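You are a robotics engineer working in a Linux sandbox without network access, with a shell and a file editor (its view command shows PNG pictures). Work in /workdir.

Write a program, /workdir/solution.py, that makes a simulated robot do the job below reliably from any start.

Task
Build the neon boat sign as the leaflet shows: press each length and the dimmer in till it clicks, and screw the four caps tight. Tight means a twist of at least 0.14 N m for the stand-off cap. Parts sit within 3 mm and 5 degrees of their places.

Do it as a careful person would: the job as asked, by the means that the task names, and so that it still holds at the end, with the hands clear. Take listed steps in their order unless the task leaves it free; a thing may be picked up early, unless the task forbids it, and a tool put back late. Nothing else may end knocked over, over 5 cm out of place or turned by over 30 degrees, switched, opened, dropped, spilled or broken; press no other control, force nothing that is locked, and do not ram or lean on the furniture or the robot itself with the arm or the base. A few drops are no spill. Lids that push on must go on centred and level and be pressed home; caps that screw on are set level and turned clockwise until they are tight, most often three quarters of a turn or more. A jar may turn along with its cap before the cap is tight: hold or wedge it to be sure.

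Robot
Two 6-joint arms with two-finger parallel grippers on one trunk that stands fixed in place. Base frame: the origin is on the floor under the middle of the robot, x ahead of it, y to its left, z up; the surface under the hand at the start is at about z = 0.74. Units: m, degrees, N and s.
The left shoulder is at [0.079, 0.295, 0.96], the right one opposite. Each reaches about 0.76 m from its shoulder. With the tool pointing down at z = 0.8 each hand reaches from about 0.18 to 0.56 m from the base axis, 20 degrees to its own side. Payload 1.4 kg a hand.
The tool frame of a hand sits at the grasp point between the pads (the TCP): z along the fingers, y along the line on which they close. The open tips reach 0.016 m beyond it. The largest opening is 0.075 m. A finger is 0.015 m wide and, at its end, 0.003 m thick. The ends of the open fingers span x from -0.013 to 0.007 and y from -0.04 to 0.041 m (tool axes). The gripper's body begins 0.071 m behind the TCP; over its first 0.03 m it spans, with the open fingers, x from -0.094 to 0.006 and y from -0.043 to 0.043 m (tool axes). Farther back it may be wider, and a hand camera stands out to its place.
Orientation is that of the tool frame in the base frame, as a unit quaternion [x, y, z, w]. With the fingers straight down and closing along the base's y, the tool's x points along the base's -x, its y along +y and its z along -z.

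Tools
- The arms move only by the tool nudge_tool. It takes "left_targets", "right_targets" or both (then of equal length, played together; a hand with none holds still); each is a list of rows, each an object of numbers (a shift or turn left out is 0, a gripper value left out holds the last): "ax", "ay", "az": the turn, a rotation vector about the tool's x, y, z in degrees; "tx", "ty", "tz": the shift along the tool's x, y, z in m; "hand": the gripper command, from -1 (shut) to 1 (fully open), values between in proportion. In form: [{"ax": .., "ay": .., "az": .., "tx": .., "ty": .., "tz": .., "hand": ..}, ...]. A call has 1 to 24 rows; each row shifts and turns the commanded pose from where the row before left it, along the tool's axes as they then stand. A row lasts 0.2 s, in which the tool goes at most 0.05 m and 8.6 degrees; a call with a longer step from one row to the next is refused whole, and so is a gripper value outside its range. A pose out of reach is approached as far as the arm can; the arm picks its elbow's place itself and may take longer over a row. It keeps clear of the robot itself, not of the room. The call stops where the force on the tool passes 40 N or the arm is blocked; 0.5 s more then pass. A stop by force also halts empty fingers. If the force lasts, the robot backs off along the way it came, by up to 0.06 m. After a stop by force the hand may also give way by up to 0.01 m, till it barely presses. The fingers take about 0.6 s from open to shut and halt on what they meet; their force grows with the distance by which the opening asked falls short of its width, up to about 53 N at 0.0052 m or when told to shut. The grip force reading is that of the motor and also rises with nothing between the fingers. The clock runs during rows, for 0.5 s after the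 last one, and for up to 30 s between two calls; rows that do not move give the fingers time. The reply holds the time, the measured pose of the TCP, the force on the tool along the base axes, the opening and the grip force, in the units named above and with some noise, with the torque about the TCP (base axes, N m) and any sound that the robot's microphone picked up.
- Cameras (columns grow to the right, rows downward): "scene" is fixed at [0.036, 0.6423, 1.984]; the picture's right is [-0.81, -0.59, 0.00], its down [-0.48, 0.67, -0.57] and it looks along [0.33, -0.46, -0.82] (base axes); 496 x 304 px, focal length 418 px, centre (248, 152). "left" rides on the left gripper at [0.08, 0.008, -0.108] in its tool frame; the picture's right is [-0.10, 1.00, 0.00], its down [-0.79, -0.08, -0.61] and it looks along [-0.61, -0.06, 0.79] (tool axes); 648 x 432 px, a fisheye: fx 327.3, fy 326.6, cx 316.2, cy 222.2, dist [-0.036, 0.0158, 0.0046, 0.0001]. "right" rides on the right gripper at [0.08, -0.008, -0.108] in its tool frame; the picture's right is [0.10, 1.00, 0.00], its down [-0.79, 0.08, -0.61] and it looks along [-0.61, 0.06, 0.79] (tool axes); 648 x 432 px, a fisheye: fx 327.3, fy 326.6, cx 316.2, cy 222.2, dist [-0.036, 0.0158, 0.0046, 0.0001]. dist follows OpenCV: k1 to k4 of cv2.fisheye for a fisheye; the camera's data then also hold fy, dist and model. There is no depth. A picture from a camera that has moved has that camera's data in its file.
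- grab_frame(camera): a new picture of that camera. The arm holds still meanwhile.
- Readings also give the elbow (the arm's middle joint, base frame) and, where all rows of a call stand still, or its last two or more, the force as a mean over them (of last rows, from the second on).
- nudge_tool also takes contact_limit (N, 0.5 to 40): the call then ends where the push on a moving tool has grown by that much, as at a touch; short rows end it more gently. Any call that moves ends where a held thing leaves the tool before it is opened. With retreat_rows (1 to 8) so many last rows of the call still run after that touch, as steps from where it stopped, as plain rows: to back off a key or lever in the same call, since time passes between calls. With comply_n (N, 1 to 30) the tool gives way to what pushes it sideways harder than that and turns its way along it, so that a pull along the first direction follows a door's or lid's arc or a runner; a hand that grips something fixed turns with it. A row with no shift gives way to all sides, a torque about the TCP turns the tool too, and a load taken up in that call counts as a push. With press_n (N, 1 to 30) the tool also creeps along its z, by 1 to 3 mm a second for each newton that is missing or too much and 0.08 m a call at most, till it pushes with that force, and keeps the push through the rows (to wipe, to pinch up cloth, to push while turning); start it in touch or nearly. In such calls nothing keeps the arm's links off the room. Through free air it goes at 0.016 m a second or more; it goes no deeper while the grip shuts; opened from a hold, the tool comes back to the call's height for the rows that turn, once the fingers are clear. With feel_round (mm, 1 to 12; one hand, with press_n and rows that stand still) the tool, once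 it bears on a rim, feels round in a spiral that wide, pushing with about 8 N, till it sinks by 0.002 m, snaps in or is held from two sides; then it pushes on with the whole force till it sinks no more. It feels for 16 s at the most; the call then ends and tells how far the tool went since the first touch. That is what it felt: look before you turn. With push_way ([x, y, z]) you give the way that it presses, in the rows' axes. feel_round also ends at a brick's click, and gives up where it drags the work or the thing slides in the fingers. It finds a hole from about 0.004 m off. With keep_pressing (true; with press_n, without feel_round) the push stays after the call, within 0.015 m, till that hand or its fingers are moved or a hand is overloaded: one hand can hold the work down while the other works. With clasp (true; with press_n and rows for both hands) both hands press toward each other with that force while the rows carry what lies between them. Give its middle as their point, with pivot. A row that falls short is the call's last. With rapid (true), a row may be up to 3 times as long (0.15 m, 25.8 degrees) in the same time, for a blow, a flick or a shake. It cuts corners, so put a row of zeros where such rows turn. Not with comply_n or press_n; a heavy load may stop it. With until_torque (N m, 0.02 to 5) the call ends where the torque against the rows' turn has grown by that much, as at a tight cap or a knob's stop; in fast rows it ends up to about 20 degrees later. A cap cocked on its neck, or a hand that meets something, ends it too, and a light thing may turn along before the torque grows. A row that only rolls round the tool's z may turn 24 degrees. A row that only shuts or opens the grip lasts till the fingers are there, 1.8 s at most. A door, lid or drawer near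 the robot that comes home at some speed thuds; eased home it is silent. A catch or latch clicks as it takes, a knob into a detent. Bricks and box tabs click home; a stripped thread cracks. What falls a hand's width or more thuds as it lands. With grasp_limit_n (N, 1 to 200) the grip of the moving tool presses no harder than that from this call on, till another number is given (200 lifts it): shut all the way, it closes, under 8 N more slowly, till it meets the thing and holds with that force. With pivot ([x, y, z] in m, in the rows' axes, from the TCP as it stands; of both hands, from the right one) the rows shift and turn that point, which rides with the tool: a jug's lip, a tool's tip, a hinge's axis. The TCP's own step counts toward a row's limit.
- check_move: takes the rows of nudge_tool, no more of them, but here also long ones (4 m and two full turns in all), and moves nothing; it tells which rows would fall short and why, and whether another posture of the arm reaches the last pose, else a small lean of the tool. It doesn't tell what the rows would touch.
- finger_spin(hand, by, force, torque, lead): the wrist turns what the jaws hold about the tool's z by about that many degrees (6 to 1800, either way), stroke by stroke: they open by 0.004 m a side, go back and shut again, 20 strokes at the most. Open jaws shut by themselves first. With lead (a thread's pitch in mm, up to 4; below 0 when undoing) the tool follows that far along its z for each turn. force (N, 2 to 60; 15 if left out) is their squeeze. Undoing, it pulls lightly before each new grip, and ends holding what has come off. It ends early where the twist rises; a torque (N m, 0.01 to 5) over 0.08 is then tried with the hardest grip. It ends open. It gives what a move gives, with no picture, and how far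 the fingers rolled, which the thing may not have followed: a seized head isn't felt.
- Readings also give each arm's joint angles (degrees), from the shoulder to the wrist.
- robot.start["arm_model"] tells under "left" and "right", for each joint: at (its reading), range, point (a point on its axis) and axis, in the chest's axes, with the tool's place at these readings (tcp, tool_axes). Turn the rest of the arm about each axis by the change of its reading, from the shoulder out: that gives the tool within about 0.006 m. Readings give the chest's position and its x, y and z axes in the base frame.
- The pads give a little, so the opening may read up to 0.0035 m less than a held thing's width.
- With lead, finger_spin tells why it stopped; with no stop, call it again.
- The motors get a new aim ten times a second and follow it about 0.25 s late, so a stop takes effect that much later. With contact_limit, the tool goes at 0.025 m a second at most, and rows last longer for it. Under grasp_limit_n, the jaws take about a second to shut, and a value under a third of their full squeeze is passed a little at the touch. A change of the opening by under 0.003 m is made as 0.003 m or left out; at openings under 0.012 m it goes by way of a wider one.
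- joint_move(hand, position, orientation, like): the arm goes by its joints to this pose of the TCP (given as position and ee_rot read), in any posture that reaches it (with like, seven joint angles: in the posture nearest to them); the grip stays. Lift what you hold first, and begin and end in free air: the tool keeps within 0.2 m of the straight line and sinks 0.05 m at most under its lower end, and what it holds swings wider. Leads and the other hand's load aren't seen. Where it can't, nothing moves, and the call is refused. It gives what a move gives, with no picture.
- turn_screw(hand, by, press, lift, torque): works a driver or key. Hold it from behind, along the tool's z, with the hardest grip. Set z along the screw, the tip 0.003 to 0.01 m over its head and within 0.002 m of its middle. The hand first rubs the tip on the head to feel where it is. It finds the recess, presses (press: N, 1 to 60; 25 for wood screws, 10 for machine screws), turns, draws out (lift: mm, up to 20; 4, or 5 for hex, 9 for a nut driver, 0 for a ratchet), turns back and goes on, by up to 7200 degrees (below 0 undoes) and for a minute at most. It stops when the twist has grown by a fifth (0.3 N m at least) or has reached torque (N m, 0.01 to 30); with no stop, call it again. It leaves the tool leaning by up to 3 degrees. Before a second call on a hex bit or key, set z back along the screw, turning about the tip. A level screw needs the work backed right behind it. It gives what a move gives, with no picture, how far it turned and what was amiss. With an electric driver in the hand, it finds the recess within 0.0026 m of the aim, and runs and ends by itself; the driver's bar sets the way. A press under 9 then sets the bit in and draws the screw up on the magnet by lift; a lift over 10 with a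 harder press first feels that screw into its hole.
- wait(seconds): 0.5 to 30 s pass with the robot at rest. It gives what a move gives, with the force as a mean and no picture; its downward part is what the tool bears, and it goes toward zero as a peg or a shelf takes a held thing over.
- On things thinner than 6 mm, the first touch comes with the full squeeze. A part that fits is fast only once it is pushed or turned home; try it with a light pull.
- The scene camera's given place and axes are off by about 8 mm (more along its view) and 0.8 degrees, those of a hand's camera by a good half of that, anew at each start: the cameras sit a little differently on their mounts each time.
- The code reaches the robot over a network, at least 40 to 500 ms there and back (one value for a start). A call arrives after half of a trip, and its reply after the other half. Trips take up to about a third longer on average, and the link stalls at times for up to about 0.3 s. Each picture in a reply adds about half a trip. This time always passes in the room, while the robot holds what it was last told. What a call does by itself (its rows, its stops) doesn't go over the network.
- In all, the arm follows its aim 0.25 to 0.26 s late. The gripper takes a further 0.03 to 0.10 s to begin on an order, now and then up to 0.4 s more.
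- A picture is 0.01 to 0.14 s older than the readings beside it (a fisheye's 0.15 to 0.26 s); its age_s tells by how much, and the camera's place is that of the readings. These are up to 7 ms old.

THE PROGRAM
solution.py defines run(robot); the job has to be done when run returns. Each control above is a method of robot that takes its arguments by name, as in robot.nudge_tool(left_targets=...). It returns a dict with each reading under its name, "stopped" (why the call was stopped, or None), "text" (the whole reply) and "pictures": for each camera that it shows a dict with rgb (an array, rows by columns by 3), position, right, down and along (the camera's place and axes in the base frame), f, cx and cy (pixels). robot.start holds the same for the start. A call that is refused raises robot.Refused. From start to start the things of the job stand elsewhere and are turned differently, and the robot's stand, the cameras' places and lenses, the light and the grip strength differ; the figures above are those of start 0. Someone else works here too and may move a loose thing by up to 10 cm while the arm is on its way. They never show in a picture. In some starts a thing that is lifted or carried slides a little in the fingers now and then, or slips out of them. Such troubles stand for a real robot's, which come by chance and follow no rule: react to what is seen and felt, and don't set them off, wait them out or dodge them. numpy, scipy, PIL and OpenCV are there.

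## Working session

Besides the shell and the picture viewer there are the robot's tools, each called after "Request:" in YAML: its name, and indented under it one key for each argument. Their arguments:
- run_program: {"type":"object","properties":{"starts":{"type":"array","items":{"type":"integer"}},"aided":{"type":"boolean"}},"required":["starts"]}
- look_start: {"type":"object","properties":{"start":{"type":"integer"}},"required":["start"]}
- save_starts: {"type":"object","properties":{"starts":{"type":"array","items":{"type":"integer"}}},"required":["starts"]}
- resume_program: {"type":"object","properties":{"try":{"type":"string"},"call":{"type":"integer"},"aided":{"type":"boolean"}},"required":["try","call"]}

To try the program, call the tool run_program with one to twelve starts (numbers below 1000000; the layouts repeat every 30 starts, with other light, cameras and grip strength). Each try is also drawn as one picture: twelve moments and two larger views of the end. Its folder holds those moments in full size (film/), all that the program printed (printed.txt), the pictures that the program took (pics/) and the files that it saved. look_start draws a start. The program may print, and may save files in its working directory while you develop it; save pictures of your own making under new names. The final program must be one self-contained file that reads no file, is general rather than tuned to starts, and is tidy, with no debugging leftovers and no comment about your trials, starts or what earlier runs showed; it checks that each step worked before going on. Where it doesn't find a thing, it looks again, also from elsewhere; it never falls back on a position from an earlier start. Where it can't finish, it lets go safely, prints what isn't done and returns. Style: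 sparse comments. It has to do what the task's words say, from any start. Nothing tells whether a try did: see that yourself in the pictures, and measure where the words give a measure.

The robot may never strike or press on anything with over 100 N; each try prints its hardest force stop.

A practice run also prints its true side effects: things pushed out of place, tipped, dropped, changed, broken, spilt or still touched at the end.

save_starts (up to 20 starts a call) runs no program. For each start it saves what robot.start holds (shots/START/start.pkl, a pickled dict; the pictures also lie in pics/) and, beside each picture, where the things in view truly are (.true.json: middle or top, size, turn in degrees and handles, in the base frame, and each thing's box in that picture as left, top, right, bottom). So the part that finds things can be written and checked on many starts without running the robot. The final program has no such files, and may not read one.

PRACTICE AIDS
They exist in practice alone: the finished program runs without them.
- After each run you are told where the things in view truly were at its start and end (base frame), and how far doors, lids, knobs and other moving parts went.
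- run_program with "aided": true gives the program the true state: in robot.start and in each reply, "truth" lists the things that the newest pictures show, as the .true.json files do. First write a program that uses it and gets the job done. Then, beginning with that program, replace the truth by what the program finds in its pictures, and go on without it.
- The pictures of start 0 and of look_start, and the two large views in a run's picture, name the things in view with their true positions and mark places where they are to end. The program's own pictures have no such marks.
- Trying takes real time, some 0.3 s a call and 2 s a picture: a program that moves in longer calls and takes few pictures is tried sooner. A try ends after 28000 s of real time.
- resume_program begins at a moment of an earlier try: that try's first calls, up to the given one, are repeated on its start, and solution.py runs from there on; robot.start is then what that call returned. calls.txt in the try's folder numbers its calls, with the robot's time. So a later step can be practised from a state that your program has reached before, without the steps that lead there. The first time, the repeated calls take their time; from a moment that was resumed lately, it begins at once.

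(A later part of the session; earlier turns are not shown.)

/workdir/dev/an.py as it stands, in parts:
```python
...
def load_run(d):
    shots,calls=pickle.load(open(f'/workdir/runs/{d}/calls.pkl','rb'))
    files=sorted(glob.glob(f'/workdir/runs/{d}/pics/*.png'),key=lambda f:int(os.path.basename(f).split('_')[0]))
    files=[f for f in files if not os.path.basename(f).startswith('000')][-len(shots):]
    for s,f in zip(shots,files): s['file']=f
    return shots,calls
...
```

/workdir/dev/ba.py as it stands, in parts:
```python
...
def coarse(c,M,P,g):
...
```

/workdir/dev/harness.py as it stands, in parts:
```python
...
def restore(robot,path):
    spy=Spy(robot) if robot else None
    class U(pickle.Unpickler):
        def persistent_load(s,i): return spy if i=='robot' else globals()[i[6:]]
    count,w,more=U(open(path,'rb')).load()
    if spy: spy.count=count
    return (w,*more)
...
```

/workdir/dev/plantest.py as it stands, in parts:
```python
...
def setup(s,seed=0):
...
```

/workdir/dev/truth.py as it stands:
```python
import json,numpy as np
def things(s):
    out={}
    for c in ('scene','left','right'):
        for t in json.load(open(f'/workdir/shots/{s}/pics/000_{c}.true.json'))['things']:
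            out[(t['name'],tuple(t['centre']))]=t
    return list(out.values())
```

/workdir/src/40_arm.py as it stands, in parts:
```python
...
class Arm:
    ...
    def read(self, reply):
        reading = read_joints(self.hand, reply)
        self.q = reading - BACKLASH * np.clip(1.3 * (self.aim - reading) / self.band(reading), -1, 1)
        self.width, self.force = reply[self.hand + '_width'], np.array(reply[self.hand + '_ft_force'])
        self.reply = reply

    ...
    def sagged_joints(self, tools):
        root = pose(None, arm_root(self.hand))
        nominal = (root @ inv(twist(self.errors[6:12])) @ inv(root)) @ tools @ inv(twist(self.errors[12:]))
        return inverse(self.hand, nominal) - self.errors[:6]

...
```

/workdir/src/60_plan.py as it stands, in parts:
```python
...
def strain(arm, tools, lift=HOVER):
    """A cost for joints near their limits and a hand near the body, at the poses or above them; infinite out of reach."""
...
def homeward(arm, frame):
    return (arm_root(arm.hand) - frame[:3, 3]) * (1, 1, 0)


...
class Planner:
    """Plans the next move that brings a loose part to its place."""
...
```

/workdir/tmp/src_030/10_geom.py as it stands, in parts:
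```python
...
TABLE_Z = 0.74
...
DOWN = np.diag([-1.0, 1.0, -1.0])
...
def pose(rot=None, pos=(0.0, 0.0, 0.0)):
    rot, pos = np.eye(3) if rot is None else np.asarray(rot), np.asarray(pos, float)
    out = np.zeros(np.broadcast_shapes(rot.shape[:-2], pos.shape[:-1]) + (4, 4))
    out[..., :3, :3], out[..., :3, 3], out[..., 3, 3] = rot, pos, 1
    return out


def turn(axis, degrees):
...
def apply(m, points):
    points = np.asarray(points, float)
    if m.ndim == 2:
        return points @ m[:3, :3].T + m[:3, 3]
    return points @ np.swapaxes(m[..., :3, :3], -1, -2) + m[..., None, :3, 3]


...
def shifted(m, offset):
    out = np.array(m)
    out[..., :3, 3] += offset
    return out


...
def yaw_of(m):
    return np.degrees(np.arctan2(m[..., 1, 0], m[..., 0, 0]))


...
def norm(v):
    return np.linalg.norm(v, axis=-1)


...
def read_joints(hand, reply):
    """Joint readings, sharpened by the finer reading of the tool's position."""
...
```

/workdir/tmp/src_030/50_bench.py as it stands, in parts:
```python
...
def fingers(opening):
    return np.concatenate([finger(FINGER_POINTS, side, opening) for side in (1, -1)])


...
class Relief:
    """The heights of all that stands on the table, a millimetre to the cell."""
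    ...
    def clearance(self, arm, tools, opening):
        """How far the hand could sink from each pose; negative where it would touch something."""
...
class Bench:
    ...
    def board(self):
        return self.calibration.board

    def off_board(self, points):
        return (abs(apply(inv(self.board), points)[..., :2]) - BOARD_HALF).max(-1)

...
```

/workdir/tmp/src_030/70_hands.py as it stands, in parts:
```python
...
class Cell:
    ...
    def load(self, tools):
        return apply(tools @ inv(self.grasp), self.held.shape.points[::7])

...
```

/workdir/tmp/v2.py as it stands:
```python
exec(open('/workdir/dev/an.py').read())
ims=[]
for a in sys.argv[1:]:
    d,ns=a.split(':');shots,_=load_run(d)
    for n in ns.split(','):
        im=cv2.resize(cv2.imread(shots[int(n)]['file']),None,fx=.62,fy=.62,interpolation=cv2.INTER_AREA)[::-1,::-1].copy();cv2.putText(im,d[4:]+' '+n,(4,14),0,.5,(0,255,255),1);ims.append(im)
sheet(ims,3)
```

View /workdir/tmp/m.png

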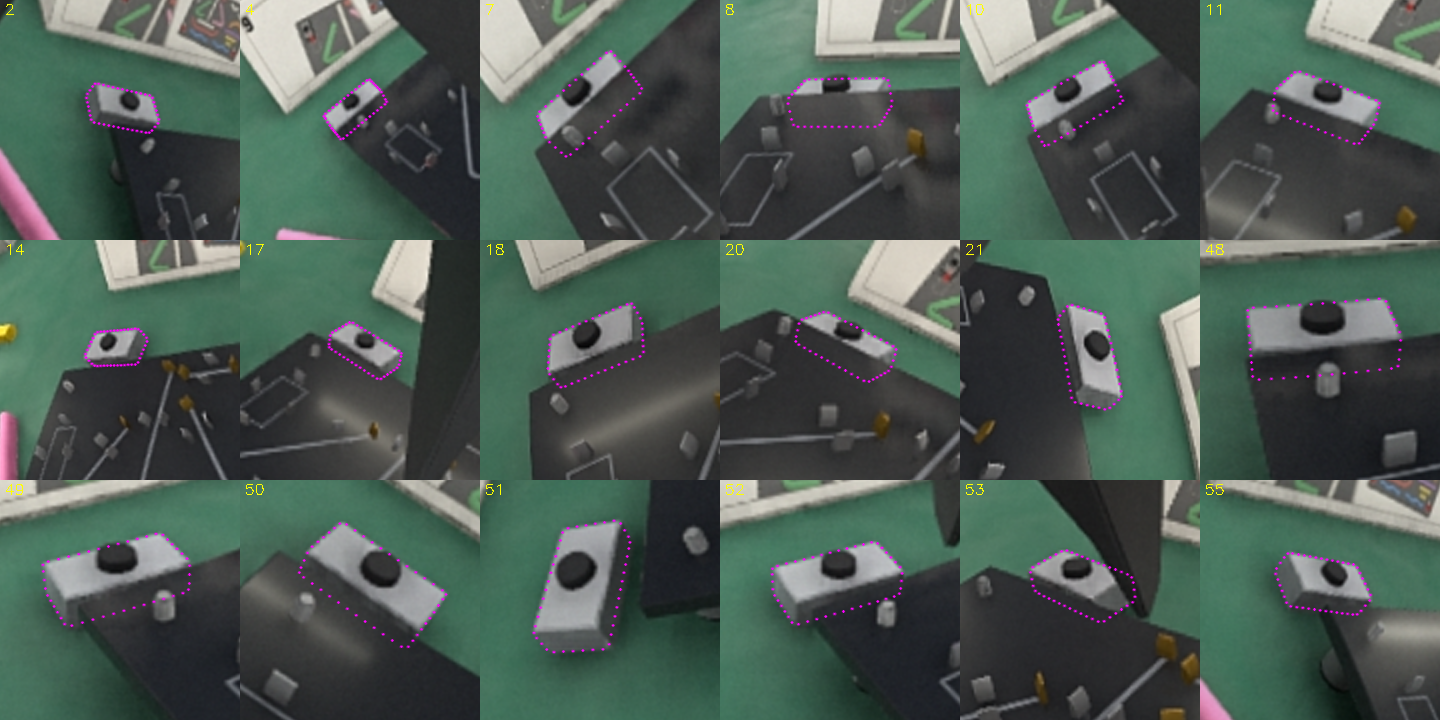

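```bash
cd /workdir; cat dev/load.py; ls shots/0 shots/0/pics; python3 - <<'E'
import json,glob
d=json.load(open(glob.glob('/workdir/shots/0/pics/*scene.true.json')[0]))
print(type(d)); 
t=d['things'] if isinstance(d,dict) else d
for x in t[:30]: print({k:v for k,v in x.items() if k!='box'})
E
cat dev/plantest.py
```

```text
import glob,pickle,time,sys,json
for _f in sorted(glob.glob('/workdir/src/*.py')):
    exec(compile(open(_f).read(),_f,'exec'))
np.set_printoptions(precision=3,suppress=True,linewidth=200)
def draw(picture,frame,shape,im,col=(255,0,255),sc=1):
    pts,_,_=outline_in(picture,frame,shape)
    for u in picture.pixels(frame,pts): cv2.circle(im,tuple(int(round(c*16)) for c in (u+.5)*sc-.5),12,col,-1,cv2.LINE_AA,4)
shots/0:
pics
start.pkl

shots/0/pics:
000_left.json
000_left.png
000_left.true.json
000_right.json
000_right.png
000_right.true.json
000_scene.json
000_scene.png
000_scene.true.json
<class 'dict'>
{'name': 'sign backboard', 'centre': [0.495, -0.05, 0.758], 'size': [0.36, 0.27, 0.036], 'yaw': -90.0, 'tilt': 0, 'foot_top_z': [0.74, 0.776]}
{'name': 'neon wave', 'centre': [0.399, -0.376, 0.748], 'size': [0.121, 0.022, 0.015], 'yaw': -92.0, 'tilt': 0, 'foot_top_z': [0.74, 0.755]}
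{'name': 'neon wave', 'centre': [0.662, -0.372, 0.748], 'size': [0.121, 0.022, 0.015], 'yaw': 89.0, 'tilt': 0, 'foot_top_z': [0.74, 0.755]}
{'name': 'neon hull', 'centre': [0.308, 0.091, 0.748], 'size': [0.173, 0.04, 0.015], 'yaw': -84.0, 'tilt': 0, 'foot_top_z': [0.74, 0.755]}
{'name': 'neon deck line', 'centre': [0.458, 0.213, 0.746], 'size': [0.104, 0.012, 0.015], 'yaw': -102.0, 'tilt': 90, 'foot_top_z': [0.74, 0.752]}
{'name': 'neon mast', 'centre': [0.41, 0.268, 0.748], 'size': [0.012, 0.14, 0.015], 'yaw': 5.0, 'tilt': 0, 'foot_top_z': [0.74, 0.755]}
{'name': 'neon pennant', 'centre': [0.743, 0.376, 0.746], 'size': [0.036, 0.012, 0.015], 'yaw': 158.0, 'tilt': 90, 'foot_top_z': [0.74, 0.752]}
{'name': 'neon mainsail', 'centre': [0.554, 0.204, 0.748], 'size': [0.072, 0.107, 0.015], 'yaw': -88.0, 'tilt': 0, 'foot_top_z': [0.74, 0.755]}
{'name': 'neon jib', 'centre': [0.534, 0.327, 0.748], 'size': [0.064, 0.097, 0.015], 'yaw': -88.0, 'tilt': 0, 'foot_top_z': [0.74, 0.755]}
{'name': 'neon sun', 'centre': [0.605, -0.577, 0.748], 'size': [0.092, 0.046, 0.015], 'yaw': 45.0, 'tilt': 0, 'foot_top_z': [0.74, 0.755]}
{'name': 'neon horizon', 'centre': [0.397, -0.584, 0.746], 'size': [0.112, 0.012, 0.015], 'yaw': 77.0, 'tilt': 90, 'foot_top_z': [0.74, 0.752]}
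{'name': 'long neon gleam', 'centre': [0.649, 0.191, 0.746], 'size': [0.072, 0.012, 0.015], 'yaw': 115.0, 'tilt': 90, 'foot_top_z': [0.74, 0.752]}
{'name': 'short neon gleam', 'centre': [0.553, 0.428, 0.746], 'size': [0.04, 0.012, 0.015], 'yaw': 7.0, 'tilt': 90, 'foot_top_z': [0.74, 0.752]}
{'name': 'neon gull', 'centre': [0.455, -0.283, 0.748], 'size': [0.055, 0.025, 0.015], 'yaw': -98.0, 'tilt': 0, 'foot_top_z': [0.74, 0.755]}
{'name': 'neon gull', 'centre': [0.517, -0.362, 0.748], 'size': [0.055, 0.025, 0.015], 'yaw': 102.0, 'tilt': 0, 'foot_top_z': [0.74, 0.755]}
{'name': 'dimmer', 'centre': [0.337, 0.258, 0.75], 'size': [0.026, 0.05, 0.021], 'yaw': 63.0, 'tilt': 0, 'foot_top_z': [0.74, 0.761]}
exec(open('/workdir/dev/load.py').read());exec(open('/workdir/dev/truth.py').read())
import os
class R: pass
def setup(s,seed=0):
    r=R();r.start=pickle.load(open(f'/workdir/shots/{s}/start.pkl','rb'))
    arms={h:Arm(r,h,[]) for h in SIDE};cal=Calibration(arms);th=things(s);b=[t for t in th if 'board' in t['name']][0]
    cal.board=flat_pose(*b['centre'][:2],BOARD_Z,b['yaw']);bench=Bench(cal);rng=np.random.default_rng(s+seed)
    sh={p.shape.name:p.shape for p in bench.places}
    for t in th:
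        n=t['name'].replace('neon ','')
        if n not in sh: continue
        k=sh[n];yaw=t['yaw']+(90 if n in('mast','dimmer') else 0)
        if t['tilt']>45: k=k.on_side;pass
        mid=(k.points.max(0)+k.points.min(0))/2*[1,1,0]
        bench.things.append(Thing(k,flat_pose(*t['centre'][:2],TABLE_Z,yaw)@pose(None,-mid),.3))
    c=bench.cells;near=min(apply(t.pose,t.shape.points)[:,0].min() for t in bench.things)-.015
    near=min(near,apply(cal.board,grid((-.18,.18),(-.135,.135),(0,)))[:,0].min()-.02)
    leaf=(c[...,0]>b['centre'][0]+.24)&(abs(c[...,1]-b['centre'][1]-.03)<.17)&~bench.near_things(.03)
    bench.bare=(c[...,0]>near)&(abs(c[...,1]-b['centre'][1])<.62)&~leaf;bench.open=~leaf;bench.pale=leaf
    while sum(t.shape.name=='cap' for t in bench.things)<4:
        p=np.array([rng.uniform(near+.03,.72),rng.uniform(-.65,-.1),TABLE_Z])
        if norm(p[:2]-[.06,-.3])<.69 and bench.off_board(p)>.03 and min(norm(apply(t.pose,t.shape.line)-p).min() for t in bench.things)>.04 and not(p[0]>b['centre'][0]+.2 and abs(p[1]-b['centre'][1]-.03)<.2):
            bench.things.append(Thing(sh['cap'],pose(None,p),.3))
    return bench,list(arms.values())
PRESS=os.environ.get('PRESS')
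if __name__=='__main__':
  for s in map(int,sys.argv[1:]):
    bench,arms=setup(s);out=[];t0=time.time();n=0
    for place in bench.places:
        th=[t for t in bench.things if t.shape.upright is place.shape]
        th=min(th,key=lambda t:norm(t.pose[:3,3]-(bench.board@place.seat)[:3,3]));o=''
        for k in range(6):
            pl=Planner(bench,arms,th,place);m=pl.best();n+=1
            if m is None: o+='NONE' if any(np.isfinite(c).any() for c in pl.seat_costs.values()) else 'NOSEAT';break
            h=m.arm.hand[0]
            if m.kind=='seat' and place.shape.name=='cap':
                o+='%s%.0f:%d'%(h,m.cost,7.5*len(longest_stroke(pl.relief,m.arm,bench.board@place.seat,m.hold))-7.5);break
            if m.kind=='seat':
                c,seat,short=rate_seats(bench,pl.relief,m.arm,place,m.hold[None]);lean=angle_between(seat[0,:3,2],UP)
                o+='%s%.0f'%(h,m.cost)+('s'*int(short[0]>0))+('/%.0f'%lean if lean>1 else '');break
            if m.kind=='rake':
                a,b=th.pose@m.hold,th.pose@m.spot;d=(b-a)[:3,3];q=m.arm.sagged_joints(a)
                o+='%sK%.0f[r%.0f d%.0f p%.0f j6 %.0f q3 %.0f off%.0f]>'%(h,m.cost,1000*norm(homeward(m.arm,th.pose)),1000*norm(d),angle_between(a[:3,2],-UP),q[5],q[2],1000*abs(apply(m.hold,(0,0,.016))[0]));th.pose=shifted(th.pose,d*(1-.005/norm(d)));continue
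            o+=h+('R' if m.kind=='roll' else 'M')+('%.0f'%m.cost if m.cost>9 else '')+'>';th.pose=th.pose@pose(None,(0,.0135,0)) if m.kind=='roll' else m.spot
            if m.kind=='roll': th.shape=th.shape.upright
        else: o+='LOOP'
        bench.things.remove(th)
        if PRESS and place.shape.name!='cap':
            place.state='loose';f=[]
            for k in range(2):
                m=plan_press(bench,arms,place,f);f+=[m]*bool(m);o+='(%s%s%.0f/%.0f)'%(m.kind[0].upper(),m.arm.hand[0],m.cost,m.opening*1000) if m else '(-)'
        place.state='seated';out.append(place.shape.name[:4]+':'+o)
    print(s,n,'%.0fs'%(time.time()-t0),' '.join(out),flush=True)
```

```bash
cd /workdir; cat dev/truth.py; cat > tmp/nb.py <<'E'
import os;os.environ['X']='1'
src=open('/workdir/dev/plantest.py').read().split('PRESS=')[0];exec(src)
for s in range(30):
    b,arms=setup(s);out=[]
    for t in b.things:
        if t.shape.name=='cap': continue
        pts=apply(t.pose,t.shape.points);d=b.off_board(pts).min()
        arm=min(arms,key=lambda a:norm(homeward(a,t.pose)));r=norm(homeward(arm,t.pose))
        far=t.pose[0,3]>b.board[0,3]+.1 and abs(t.pose[1,3]-b.board[1,3])<.22
        if (d<.04 and far) or r>.665: out.append('%s%s(%.2f,%.2f d%.0f r%.0f)'%(t.shape.name,'*'*(t.shape is not t.shape.upright),*t.pose[:2,3],d*1000,r*1000))
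    caps=[(x['centre'][:2]) for x in things(s) if 'cap' in x['name']]
    print(s,len(things(s)),' '.join(out),caps)
E
python3 tmp/nb.py; grep -h "^THINGS" runs/0{26,27,28,29,30}_*/log.txt | awk '{n=gsub(/\(\x27/,"");printf "%d ",n}'
```

```text
import json,numpy as np
def things(s):
    out={}
    for c in ('scene','left','right'):
        for t in json.load(open(f'/workdir/shots/{s}/pics/000_{c}.true.json'))['things']:
            out[(t['name'],tuple(t['centre']))]=t
    return list(out.values())
0 16 pennant*(0.74,0.38 d232 r687) []
1 16  []
2 16  []
3 16  []
4 16  []
5 16  []
6 16  []
7 16  []
8 16  []
9 16 deck line*(0.56,0.05 d24 r562) []
10 16 wave(0.68,-0.57 d228 r680) []
11 16  []
12 16  []
13 16  []
14 16  []
15 16 sun(0.74,-0.54 d182 r715) []
16 16 long gleam*(0.72,0.14 d100 r680) gull(0.63,-0.65 d287 r666) []
17 16 horizon*(0.71,-0.46 d193 r666) []
18 16  []
19 16 horizon*(0.74,-0.48 d126 r706) []
20 16 sun(0.76,-0.34 d192 r699) []
21 16 deck line*(0.58,0.09 d31 r559) []
22 16 pennant*(0.74,0.15 d121 r696) []
23 16  []
24 16  []
25 16  []
26 16 dimmer(0.66,0.05 d16 r651) []
27 16  []
28 16 horizon*(0.57,-0.17 d23 r529) []
29 16  []
19 18 18 20 19 18 18 18 18 19 19 18 19 19 20 18 18 19 18 19 19 21 19 18 19 19 21 19 19 18 18 19 21 19 18 18 
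```

```bash
cd /workdir; cat > tmp/np3.py <<'E'
exec(open('/workdir/dev/an.py').read())
job,=restore(None,f'/workdir/runs/030_start22/ck_c55.pkl')
b=job.bench
place=[p for p in b.places if p.shape.name=='pennant'][0];th=[t for t in b.things if t.shape.name=='pennant'][0]
arms=list(job.arms.values());arm=arms[0];pl=Planner(b,arms,th,place,[])
print(th.pose[:3,3],yaw_of(th.pose),arm.errors.round(3))
st=pickle.load(open('/workdir/runs/030_start22/start.pkl','rb'));print([j['range'] for j in st['arm_model']['left']['joints']] if 'joints' in st['arm_model']['left'] else st['arm_model']['left'])
home=homeward(arm,th.pose);outward=turn(2,np.degrees(np.arctan2(-home[1],-home[0])))
flat=Relief(b);flat.fine[:]=TABLE_Z;flat.coarse[:]=TABLE_Z
for pitch in (44,51,57,62,66):
  for spin in (0,-45,45,-70,70,-90,90,-108,108):
    hand=pose(turn(1,-pitch)@DOWN@turn(2,spin));pts=apply(hand,fingers(0));hand=shifted(hand,np.r_[0,0,.002]-pts[pts[:,2].argmin()])
    rs=np.arange(-.03,.06,.002);T=shifted(pose(outward,th.pose[:3,3]+rs[:,None]*outward[:,0])@hand,0)
    ok=np.isfinite(strain(arm,T));k=np.argmin(abs(rs-.016))
    print(pitch,spin,'reach beyond %.0f'%(1000*rs[ok].max() if ok.any() else -99),'flat %.1f'%(1000*flat.clearance(arm,T[k],0)),'real %.1f'%(1000*pl.relief.clearance(arm,T[k],0)),arm.sagged_joints(T[k]).round(0))
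E
python3 tmp/np3.py
```

```text
[0.74 0.15 0.74] -131.23277755901486 [-0.11  0.09 -0.05 -4.07  0.56  0.01 -0.01  0.   -0.    0.   -0.01 -0.   -0.    0.   -0.    0.   -0.   -0.  ]
{'at': [29.46, 12.51, 0.0, 92.48, 74.2, 89.34, 28.71], 'range': [[-148.0, 173.0], [-88.0, 118.0], [0.0, 0.0], [2.0, 175.0], [-88.0, 88.0], [2.0, 178.0], [-118.0, 118.0]], 'point': [[0.06, 0.3, -0.0409], [0.0774, 0.2901, 0.0], [0.0774, 0.2901, 0.0], [0.1272, 0.262, 0.2577], [0.3468, 0.138, 0.2523], [0.3821, 0.118, 0.1789], [0.3479, 0.1369, 0.143]], 'axis': [[0.0, 0.0, -1.0], [0.4919, 0.8707, 0.0], [0.0, 0.0, 0.0], [0.4919, 0.8707, 0.0], [0.4919, 0.8707, 0.0], [0.8706, -0.4918, 0.0141], [-0.0066, 0.017, 0.9998]], 'slides': [False, False, False, False, False, False, False], 'tcp': [0.3048, 0.1352, 0.0117], 'tool_axes': [[-0.9999, 0.0132, -0.0068], [0.0133, 0.9998, -0.0169], [0.0066, -0.017, -0.9998]]}
44 0 reach beyond -99 flat 2.0 real -5.6 [-12.  nan  nan  nan  -1.   0.]
44 -45 reach beyond -28 flat 2.0 real -4.3 [ -9.  nan  nan  nan  -3. -43.]
44 45 reach beyond -26 flat 2.0 real -181.9 [-15.  nan  nan  nan   2.  43.]
44 -70 reach beyond -16 flat 2.0 real -5.5 [ -8.  nan  nan  nan  -4. -67.]
44 70 reach beyond -14 flat 2.0 real -4.5 [-17.  nan  nan  nan   2.  67.]
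44 -90 reach beyond -4 flat 2.0 real -10.0 [ -7.  nan  nan  nan  -4. -86.]
44 90 reach beyond -2 flat 2.0 real -189.8 [-17.  nan  nan  nan   3.  87.]
44 -108 reach beyond 4 flat 2.0 real -8.1 [  -8.   nan   nan   nan   -4. -105.]
44 108 reach beyond 8 flat 2.0 real -5.7 [-16.  nan  nan  nan   2. 106.]
51 0 reach beyond -10 flat 2.0 real -6.2 [-12.  nan  nan  nan  -1.   0.]
51 -45 reach beyond -4 flat 2.0 real -6.8 [ -9.  nan  nan  nan  -3. -43.]
51 45 reach beyond -2 flat 2.0 real -186.3 [-16.  nan  nan  nan   2.  43.]
51 -70 reach beyond 6 flat 2.0 real -7.0 [ -8.  nan  nan  nan  -4. -67.]
51 70 reach beyond 8 flat 2.0 real -5.5 [-17.  nan  nan  nan   3.  67.]
51 -90 reach beyond 14 flat 2.0 real -10.0 [ -7.  92. -66.  18.  -5. -87.]
51 90 reach beyond 18 flat 2.0 real -181.2 [-17.  89. -61.  15.   3.  87.]
51 -108 reach beyond 22 flat -1.0 real -8.7 [  -8.   87.  -54.   11.   -4. -105.]
51 108 reach beyond 24 flat -1.0 real -7.6 [-16.  86. -51.   9.   2. 106.]
57 0 reach beyond 10 flat -15.9 real -15.9 [-12.  nan  nan  nan  -1.   0.]
57 -45 reach beyond 14 flat -4.1 real -19.1 [ -9.  92. -68.  14.  -3. -43.]
57 45 reach beyond 16 flat 2.0 real -6.0 [-16.  90. -64.  12.   2.  43.]
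57 -70 reach beyond 20 flat 2.0 real -8.9 [ -8.  87. -56.   6.  -5. -67.]
57 70 reach beyond 22 flat 2.0 real -8.9 [-17.  86. -53.   4.   3.  68.]
57 -90 reach beyond 28 flat 1.7 real -10.3 [ -7.  85. -48.   1.  -5. -87.]
57 90 reach beyond 30 flat 1.7 real -10.3 [-17.  85. -46.  -1.   4.  87.]
57 -108 reach beyond 34 flat -12.6 real -12.6 [  -8.   84.  -43.   -3.   -4. -106.]
57 108 reach beyond 36 flat -12.6 real -15.9 [-16.  84. -42.  -5.   2. 106.]
62 0 reach beyond 22 flat -31.5 real -31.5 [-12.  85. -53.   1.  -1.   0.]
62 -45 reach beyond 26 flat -18.4 real -33.4 [ -9.  85. -50.  -2.  -4. -43.]
62 45 reach beyond 28 flat -2.5 real -6.7 [-16.  85. -49.  -3.   2.  43.]
62 -70 reach beyond 32 flat -3.4 real -15.4 [ -8.  85. -45.  -6.  -5. -68.]
62 70 reach beyond 32 flat -3.4 real -15.4 [-17.  84. -44.  -7.   4.  68.]
62 -90 reach beyond 36 flat -4.9 real -16.9 [ -7.  85. -42. -10.  -5. -87.]
62 90 reach beyond 38 flat -4.9 real -16.9 [-17.  84. -40. -11.   4.  88.]
62 -108 reach beyond -10 flat -21.7 real -183.5 [ -12.   nan   nan   nan   -1. -108.]
62 108 reach beyond -10 flat -21.7 real -27.9 [-12.  nan  nan  nan  -1. 108.]
66 0 reach beyond 32 flat -43.9 real -43.9 [-12.  83. -45.  -9.  -0.  -0.]
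66 -45 reach beyond 34 flat -30.3 real -45.3 [ -9.  83. -43. -11.  -4. -44.]
66 45 reach beyond 36 flat -13.1 real -13.1 [-16.  83. -42. -12.   3.  44.]
66 -70 reach beyond 38 flat -8.7 real -20.7 [ -8.  84. -40. -15.  -5. -68.]
66 70 reach beyond 40 flat -8.7 real -20.7 [-17.  84. -40. -16.   4.  68.]
66 -90 reach beyond 42 flat -10.2 real -22.2 [ -7.  85. -38. -18.  -6. -88.]
66 90 reach beyond 42 flat -10.2 real -22.2 [-17.  85. -37. -19.   4.  88.]
66 -108 reach beyond -6 flat -25.5 real -32.7 [ -12.   nan   nan   nan   -1. -108.]
66 108 reach beyond -6 flat -25.5 real -29.9 [-12.  nan  nan  nan  -1. 108.]
```

```bash
cd /workdir; grep -n -E "rake|RAKE|TROUBLE|MOVE|UNSETT|ADRIFT|#[0-9]+ " runs/030_start19/log.txt | cut -c1-260 | head -50; grep -E "rake|RAKE" runs/029_*/log.txt runs/028_*/log.txt runs/027*/log.txt| cut -c1-250 | head -40
```

```text
14:  UNSETTLED [ 0.05 -0.06 -0.28 -0.06  1.47  1.7 ]
24:MOVE horizon right cost 5.9 rake [ 0.05 -0.04] from [ 0.73 -0.48  0.74] to [ 0.11 -0.02] hold [ 6.21 19.95 14.17] tilt 51 t 197.4 call 90
27:  rake miss [-0.1   1.85  4.86 -0.06  1.07 -0.36] F [-7.6  3.8  2.6] [([0.744, -0.476, 0.746], -139.0, 90)]
28:  raked miss [-2.91 -6.61 -1.63 -0.91  1.02 -0.79] F [11.  -2.5 -5.7]
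29:  RAKED [] [([0.739, -0.475, 0.746], -140.0, 90)]
33:  UNSETTLED [ 0.01 -0.28  1.55 -0.74 -0.01  0.02]
38:MOVE horizon right cost 5.6 rake [ 0.05 -0.04] from [ 0.73 -0.48  0.74] to [ 0.11 -0.02] hold [ 8.62 16.26 15.39] tilt 44 t 246.2 call 111
41:  UNSETTLED [-0.47 -0.63  2.96 -1.7   0.19  0.07]
42:  rake miss [-1.01  2.15  3.65 -1.14  1.94 -0.69] F [-4.5  3.   3.2] [([0.739, -0.475, 0.746], -140.0, 90)]
43:  UNSETTLED [ 0.14  0.3  -0.05 -0.5   1.69  1.05]
44:  raked miss [-2.29 -5.85 -0.46 -1.73  0.88 -0.56] F [ 9.1 -3.7 -3.7]
45:  RAKED [] [([0.739, -0.474, 0.746], -140.0, 90)]
51:MOVE horizon right cost 5.6 rake [ 0.05 -0.04] from [ 0.72 -0.48  0.74] to [ 0.11 -0.02] hold [ 8.56 16.25 15.39] tilt 44 t 285.5 call 130
54:  UNSETTLED [-0.51  0.2   1.22 -2.22 -0.02  0.2 ]
55:  #137 nudge_tool: stopped in row 4 (right hand): the force on the tool passed its limit at 40 N (the readings are from after the stop); the commanded pose is now the measured one
56:TROUBLE stopped in row 4 (right hand): the force on the tool passed its limit at 40 N (the readings are from after the stop); the commanded pose is now the measured one 
58:MOVE horizon right cost 6.0 rake [ 0.05 -0.04] from [ 0.73 -0.48  0.74] to [ 0.11 -0.02] hold [ 9.41 16.82 17.07] tilt 51 t 307.0 call 141
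61:  rake miss [ 3.35  0.2   5.19  0.92  0.23 -0.42] F [-14.8   3.6   5.1] [([0.737, -0.473, 0.746], -140.0, 90)]
62:  UNSETTLED [-0.13 -0.33 -0.19 -2.18 -0.37 -1.41]
63:  raked miss [ -7.66   5.25 -11.85   1.95   2.24  -0.45] F [ 9.8 -2.7 -3.1]
64:  RAKED [('horizon', array([ 0.69, -0.47,  0.74]))] [([0.703, -0.465, 0.746], -147.0, 90)]
69:MOVE horizon right cost 4.9 rake [ 0.04 -0.03] from [ 0.69 -0.47  0.74] to [ 0.11 -0.02] hold [ 1.79 15.07 17.98] tilt 44 t 336.0 call 156
72:  rake miss [ 0.35  0.57  4.42  0.55 -0.49 -0.44] F [-0.5  0.1  3.3] [([0.703, -0.465, 0.746], -147.0, 90)]
73:  raked miss [-6.44 -0.32 -6.33  1.2   1.22 -0.29] F [ 9.5 -3.2 -3.9]
74:  RAKED [('horizon', array([ 0.67, -0.45,  0.74]))] [([0.678, -0.446, 0.746], -153.0, 90)]
79:MOVE horizon right cost 5.9 carry [ 0.3  -0.02] from [ 0.67 -0.45  0.74] to [ 0.11 -0.02] hold [24.57 -0.   18.51] tilt 41 t 367.4 call 170
92:MOVE horizon left cost 0.3 roll None from [ 0.29 -0.02  0.74] to [ 0.11 -0.02] hold [ 6.4 -3.  28. ] tilt 0 t 402.4 call 190
95:  UNSETTLED [-0.23  0.27 -1.74 -0.25 -0.01 -0.34]
96:  UNSETTLED [ 0.03 -0.71  3.02 -1.56 -0.1   0.13]
97:  ADRIFT [ 0.02 -0.72  3.02 -1.67 -0.11  0.45]
108:MOVE horizon right cost 0.6 seat None from [ 0.3  -0.02  0.74] to [ 0.11 -0.02] hold [-1.77 -0.   19.4 ] tilt 12 t 426.8 call 204
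123:  #222 nudge_tool: heard: snap
128:  UNSETTLED [ 0.16  0.13 -2.17 -0.22 -0.1  -0.07]
132:MOVE deck line left cost 0.0 roll None from [0.44 0.24 0.74] to [-0.06 -0.04] hold [-6.4  -0.71 28.75] tilt 8 t 473.1 call 229
152:MOVE pennant left cost 0.1 roll None from [0.41 0.33 0.74] to [-0.03  0.11] hold [-6.4  -0.71 28.75] tilt 8 t 493.2 call 243
169:MOVE long gleam left cost 0.3 roll None from [0.54 0.24 0.74] to [ 0.11 -0.05] hold [-6.4  -0.71 28.75] tilt 8 t 511.0 call 255
186:MOVE short gleam left cost 0.2 roll None from [0.33 0.34 0.74] to [ 0.11 -0.08] hold [ 6.4  -0.71 28.75] tilt 8 t 532.3 call 267
```

```bash
cd /workdir; cat > tmp/rk.py <<'E'
exec(open('/workdir/dev/an.py').read())
d,hand,a,b=sys.argv[1],sys.argv[2],int(sys.argv[3]),int(sys.argv[4])
shots,calls=load_run(d)
for n,name,k,r in calls:
    if a<=n<=b and name!='grab_frame':
        q=read_joints(hand,r);print(n,name,len(k.get(hand+'_targets',[])),'q',q.round(2),'pos',np.round(np.array(r[hand+'_position'])*1000,1),'F',r[hand+'_ft_force'],r['stopped'],r['time_s'])
    elif a<=n<=b: print(n,'pic',[i for i,s in enumerate(shots) if s['call']==n])
E
python3 tmp/rk.py 030_start26 left 56 69; python3 tmp/v2.py 030_start26:25,26,27,28
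```

```text
56 pic [24]
57 nudge_tool 4 q [ -5.85  71.42 -56.11  49.07   0.78  55.4 ] pos [664.4 276.8 810.2] F [-13.0, 1.2, -0.8] None 129.1
58 nudge_tool 3 q [ -5.85  71.45 -56.18  49.09   0.78  55.4 ] pos [664.5 276.7 810.2] F [-13.6, 1.9, -0.2] None 130.6
59 pic [25]
60 nudge_tool 12 q [ -8.77  76.75 -44.39  14.23   4.02  86.9 ] pos [737.6 251.6 766.4] F [-11.2, 2.8, 2.6] None 134.6
61 nudge_tool 4 q [ -9.04  76.96 -45.64  13.07   5.62  86.99] pos [745.  251.7 777.3] F [-12.6, 2.1, 3.1] None 136.3
62 nudge_tool 4 q [ -9.05  76.9  -45.67  14.13   4.82  87.  ] pos [742.6 249.8 774.6] F [-10.0, 2.8, 2.4] None 137.9
63 nudge_tool 5 q [ -9.09  79.72 -46.5   14.93   4.82  87.  ] pos [734.  250.7 745.7] F [-16.0, 2.4, 5.3] None 139.9
64 pic [26]
65 nudge_tool 18 q [-9.18 61.49 -9.06 -6.78  4.31 87.1 ] pos [673.8 257.9 757.6] F [8.8, -1.5, -2.7] None 144.9
66 pic [27]
67 nudge_tool 5 q [-9.37 56.47 -7.66 -0.67  3.82 86.4 ] pos [663.6 256.  782.6] F [6.2, -0.5, -4.1] None 147.5
68 nudge_tool 9 q [-12.19  63.91 -41.25  50.04  15.89  70.91] pos [624.3 265.6 820.2] F [-13.4, 4.3, 0.5] None 150.4
69 pic [28]
```

View /workdir/tmp/m.png

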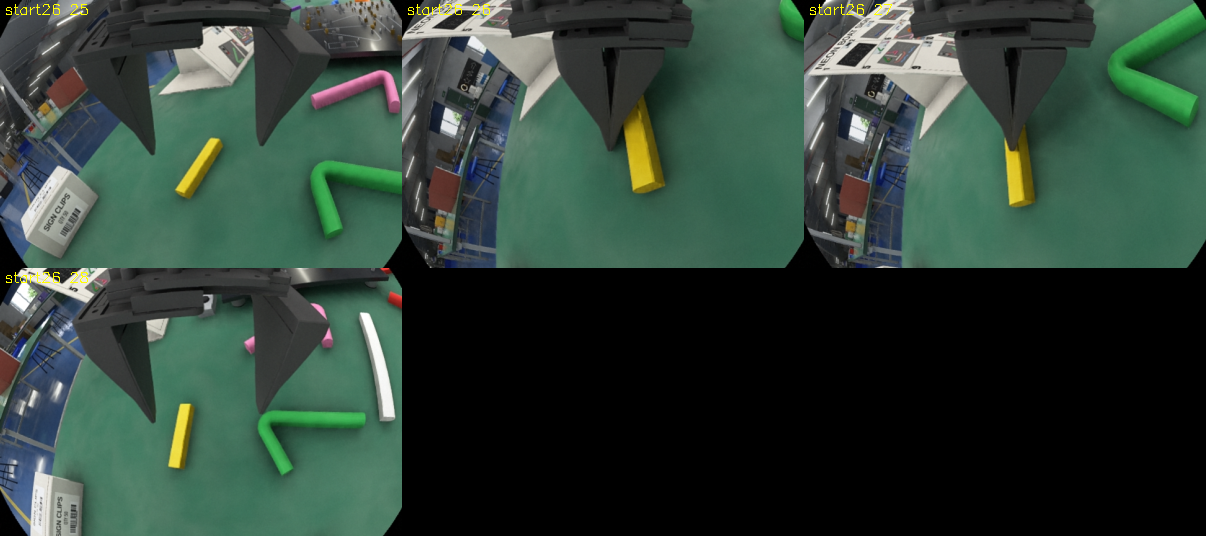

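```bash
cd /workdir; sed -n 20,66p runs/030_start19/log.txt | cut -c1-200; python3 tmp/rk.py 030_start19 right 90 103;python3 tmp/rk.py 030_start19 right 111 124 | grep pic; python3 tmp/rk.py 030_start19 right 130 138
```

```text
  search 36 [ 0.64 -0.27] [('horizon', array([ 0.73, -0.48,  0.74]))] [([0.744, -0.476, 0.746], -139.0, 90)]
  FOOT 37 eye [ 172.28 -103.71  112.79] [39.7, 17.6] False
  crease 0.14
  spot 37 horizon 67 0.94 sd 2.0 [-0.04  4.76 -1.96 -0.   -0.06 -0.34]
MOVE horizon right cost 5.9 rake [ 0.05 -0.04] from [ 0.73 -0.48  0.74] to [ 0.11 -0.02] hold [ 6.21 19.95 14.17] tilt 51 t 197.4 call 90
  ways [40.7, 14.8, 19.0]
  spot 38 horizon 72 0.97 sd 1.0 [-5.01  5.21 -0.76 -0.03  0.    0.52]
  rake miss [-0.1   1.85  4.86 -0.06  1.07 -0.36] F [-7.6  3.8  2.6] [([0.744, -0.476, 0.746], -139.0, 90)]
  raked miss [-2.91 -6.61 -1.63 -0.91  1.02 -0.79] F [11.  -2.5 -5.7]
  RAKED [] [([0.739, -0.475, 0.746], -140.0, 90)]
checkpoint c102 call 102 t 223.2
  search 42 [ 0.68 -0.47] [] [([0.739, -0.475, 0.746], -140.0, 90)]
  search 43 [ 0.68 -0.47] [] [([0.739, -0.475, 0.746], -140.0, 90)]
  UNSETTLED [ 0.01 -0.28  1.55 -0.74 -0.01  0.02]
  search 44 [ 0.68 -0.47] [('horizon', array([ 0.72, -0.48,  0.74]))] [([0.739, -0.475, 0.746], -140.0, 90)]
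  FOOT 45 eye [ 167.24 -106.6   108.43] [38.1, 10.1] False
  crease 0.16
  spot 45 horizon 70 0.99 sd 2.0 [ 0.35  2.56 -2.91  0.   -0.13  0.02]
MOVE horizon right cost 5.6 rake [ 0.05 -0.04] from [ 0.73 -0.48  0.74] to [ 0.11 -0.02] hold [ 8.62 16.26 15.39] tilt 44 t 246.2 call 111
  ways [39.0, 16.0, 22.0]
  spot 46 horizon 71 0.96 sd 0.9 [-1.9   1.29 -0.46 -0.02  0.   -0.02]
  UNSETTLED [-0.47 -0.63  2.96 -1.7   0.19  0.07]
  rake miss [-1.01  2.15  3.65 -1.14  1.94 -0.69] F [-4.5  3.   3.2] [([0.739, -0.475, 0.746], -140.0, 90)]
  UNSETTLED [ 0.14  0.3  -0.05 -0.5   1.69  1.05]
  raked miss [-2.29 -5.85 -0.46 -1.73  0.88 -0.56] F [ 9.1 -3.7 -3.7]
  RAKED [] [([0.739, -0.474, 0.746], -140.0, 90)]
checkpoint c126 call 126 t 276.8
  search 50 [ 0.67 -0.47] [('horizon', array([ 0.72, -0.48,  0.74]))] [([0.739, -0.474, 0.746], -140.0, 90)]
  FOOT 51 eye [ 165.86 -106.05  109.01] [44.7, 17.4] False
  crease 0.15
  spot 51 horizon 67 0.94 sd 2.0 [-0.86  0.94 -2.6   0.   -0.11 -0.1 ]
MOVE horizon right cost 5.6 rake [ 0.05 -0.04] from [ 0.72 -0.48  0.74] to [ 0.11 -0.02] hold [ 8.56 16.25 15.39] tilt 44 t 285.5 call 130
  ways [43.1, 14.2, 22.1]
  spot 52 horizon 70 0.97 sd 0.9 [-1.69  0.37 -1.7  -0.04 -0.    0.51]
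  UNSETTLED [-0.51  0.2   1.22 -2.22 -0.02  0.2 ]
  #137 nudge_tool: stopped in row 4 (right hand): the force on the tool passed its limit at 40 N (the readings are from after the stop); the commanded pose is now the measured one
TROUBLE stopped in row 4 (right hand): the force on the tool passed its limit at 40 N (the readings are from after the stop); the commanded pose is now the measured one 
checkpoint c141 call 141 t 307.0
MOVE horizon right cost 6.0 rake [ 0.05 -0.04] from [ 0.73 -0.48  0.74] to [ 0.11 -0.02] hold [ 9.41 16.82 17.07] tilt 51 t 307.0 call 141
  ways [23.8, 6.8, 13.6]
  spot 53 horizon 68 1.00 sd 1.0 [-1.95 -1.18  0.43 -0.03 -0.01  0.23]
  rake miss [ 3.35  0.2   5.19  0.92  0.23 -0.42] F [-14.8   3.6   5.1] [([0.737, -0.473, 0.746], -140.0, 90)]
  UNSETTLED [-0.13 -0.33 -0.19 -2.18 -0.37 -1.41]
  raked miss [ -7.66   5.25 -11.85   1.95   2.24  -0.45] F [ 9.8 -2.7 -3.1]
  RAKED [('horizon', array([ 0.69, -0.47,  0.74]))] [([0.703, -0.465, 0.746], -147.0, 90)]
checkpoint c154 call 154 t 330.6
  FOOT 57 eye [147.3  -83.24  82.82] [38.3, 3.1] False
90 pic [37]
91 nudge_tool 15 q [-15.42  72.75 -55.3   36.07  -5.31  56.1 ] pos [ 690.9 -452.3  812. ] F [4.1, -1.6, 0.1] None 203.2
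92 pic [38]
93 nudge_tool 17 q [-21.59  82.77 -53.52   2.59   5.51  89.  ] pos [ 755.7 -511.   801. ] F [-13.8, 5.5, 3.8] None 207.5
94 nudge_tool 2 q [-21.59  82.91 -53.88   1.31   6.31  89.  ] pos [ 759.1 -510.   807. ] F [-7.2, 2.3, 3.1] None 208.5
95 nudge_tool 3 q [-21.62  85.38 -53.84   0.78   6.39  88.9 ] pos [ 753.3 -507.8  778.2] F [-7.6, 3.8, 2.6] None 209.7
96 pic [39]
97 nudge_tool 18 q [-21.97  66.23 -12.59 -20.99   7.3   89.  ] pos [ 688.3 -483.6  778.1] F [11.0, -2.5, -5.7] None 214.1
98 pic [40]
99 nudge_tool 5 q [-22.52  60.39 -11.28 -15.89   6.1   88.1 ] pos [ 684.7 -492.6  814.7] F [8.0, -3.1, -5.4] None 215.8
100 nudge_tool 24 q [ -7.47  67.09 -45.51  37.79 -14.69 -63.2 ] pos [ 655.  -458.9  824.7] F [-14.4, 1.2, 0.5] None 221.4
101 nudge_tool 6 q [ -5.72  69.9  -50.99  43.21 -17.51 -84.4 ] pos [ 665.8 -452.9  832.1] F [-14.4, 0.7, 0.5] None 223.2
102 pic [41]
103 nudge_tool 19 q [-16.77  59.39 -40.92  40.78   0.51  28.9 ] pos [ 629.9 -448.   847.6] F [11.1, -2.7, -0.9] None 228.5
111 pic [45]
113 pic [46]
119 pic [47]
122 pic [48]
130 pic [51]
131 nudge_tool 19 q [-15.57  69.68 -50.1   33.41  -5.59  56.4 ] pos [ 687.2 -453.7  817.3] F [-12.3, 3.5, -0.3] None 291.9
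132 pic [52]
133 nudge_tool 16 q [-21.81  82.71 -57.78  12.82   4.9   88.6 ] pos [ 745.6 -511.9  799.3] F [-14.3, 6.1, 3.9] None 296.1
134 nudge_tool 3 q [-21.83  82.72 -58.38  12.82   4.9   88.6 ] pos [ 747.4 -512.8  803.7] F [-13.4, 5.5, 2.7] None 297.3
135 nudge_tool 3 q [-21.84  83.22 -59.06  13.54   7.11  88.59] pos [ 747.  -506.2  801.9] F [-0.9, 0.0, 1.0] None 298.5
136 nudge_tool 3 q [-22.37  83.47 -59.59  13.92   8.92  88.9 ] pos [ 745.7 -507.3  803.1] F [5.3, -1.9, -1.1] None 299.7
137 nudge_tool 4 q [-22.41  86.44 -60.47  12.21   9.2   89.5 ] pos [ 744.5 -506.5  779.8] F [11.5, -5.1, -2.5] stopped in row 4 (right hand): the force on the tool passed its limit at 40 N (the readings are from after the stop); the commanded pose is now the measured one 301.0
138 joint_move 0 q [-22.4   85.93 -59.09  11.3    9.19  89.6 ] pos [ 743.8 -506.1  778.6] F [-0.9, 1.0, 0.0] None 301.9
```

```bash
cd /workdir; python3 tmp/v2.py 030_start19:38,39,40,41,47,48,54,55,56; python3 tmp/rk.py 030_start19 right 141 153
```

```text
141 nudge_tool 7 q [-22.51  73.49 -46.27   9.13   9.31  89.89] pos [ 737.7 -504.8  839.4] F [12.6, -4.3, -1.8] None 307.0
142 nudge_tool 9 q [-15.2   69.33 -52.29  33.3   -5.5   56.2 ] pos [ 697.6 -452.1  835.9] F [9.6, -3.4, -1.9] None 311.2
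143 pic [53]
144 nudge_tool 19 q [-13.33  79.88 -53.61   5.5   -0.71 -41.3 ] pos [ 746.4 -494.6  797.3] F [-12.4, 2.5, 2.8] None 316.0
145 nudge_tool 4 q [-13.3   78.42 -53.13   5.06  -1.09 -40.6 ] pos [ 749.4 -495.7  812.5] F [9.3, -2.8, -4.1] None 317.4
146 nudge_tool 4 q [-13.31  79.   -50.14   3.26  -1.22 -41.9 ] pos [ 741.6 -495.1  789.5] F [10.0, -3.2, -4.4] None 318.9
147 nudge_tool 4 q [-13.38  79.85 -48.99   2.22  -1.2  -42.  ] pos [ 737.2 -494.9  774.1] F [-14.8, 3.6, 5.1] None 320.3
148 pic [54]
149 nudge_tool 17 q [-13.41  61.9  -12.07 -18.99  -1.41 -42.3 ] pos [ 680.4 -482.5  785.1] F [10.8, -2.7, -3.0] None 324.4
150 nudge_tool 3 q [-13.4   61.87 -12.02 -19.01  -1.4  -42.3 ] pos [ 680.3 -482.4  785.1] F [9.8, -2.7, -3.1] None 325.6
151 pic [55]
152 nudge_tool 5 q [-13.32  57.03 -11.33 -11.85  -0.92 -40.9 ] pos [ 671.8 -477.2  809.1] F [7.3, -2.5, -4.2] None 327.4
153 nudge_tool 12 q [ -5.46  66.98 -45.29  40.02 -17.7  -84.4 ] pos [ 661.3 -450.2  833.4] F [-4.7, 0.5, 1.1] None 330.6
```

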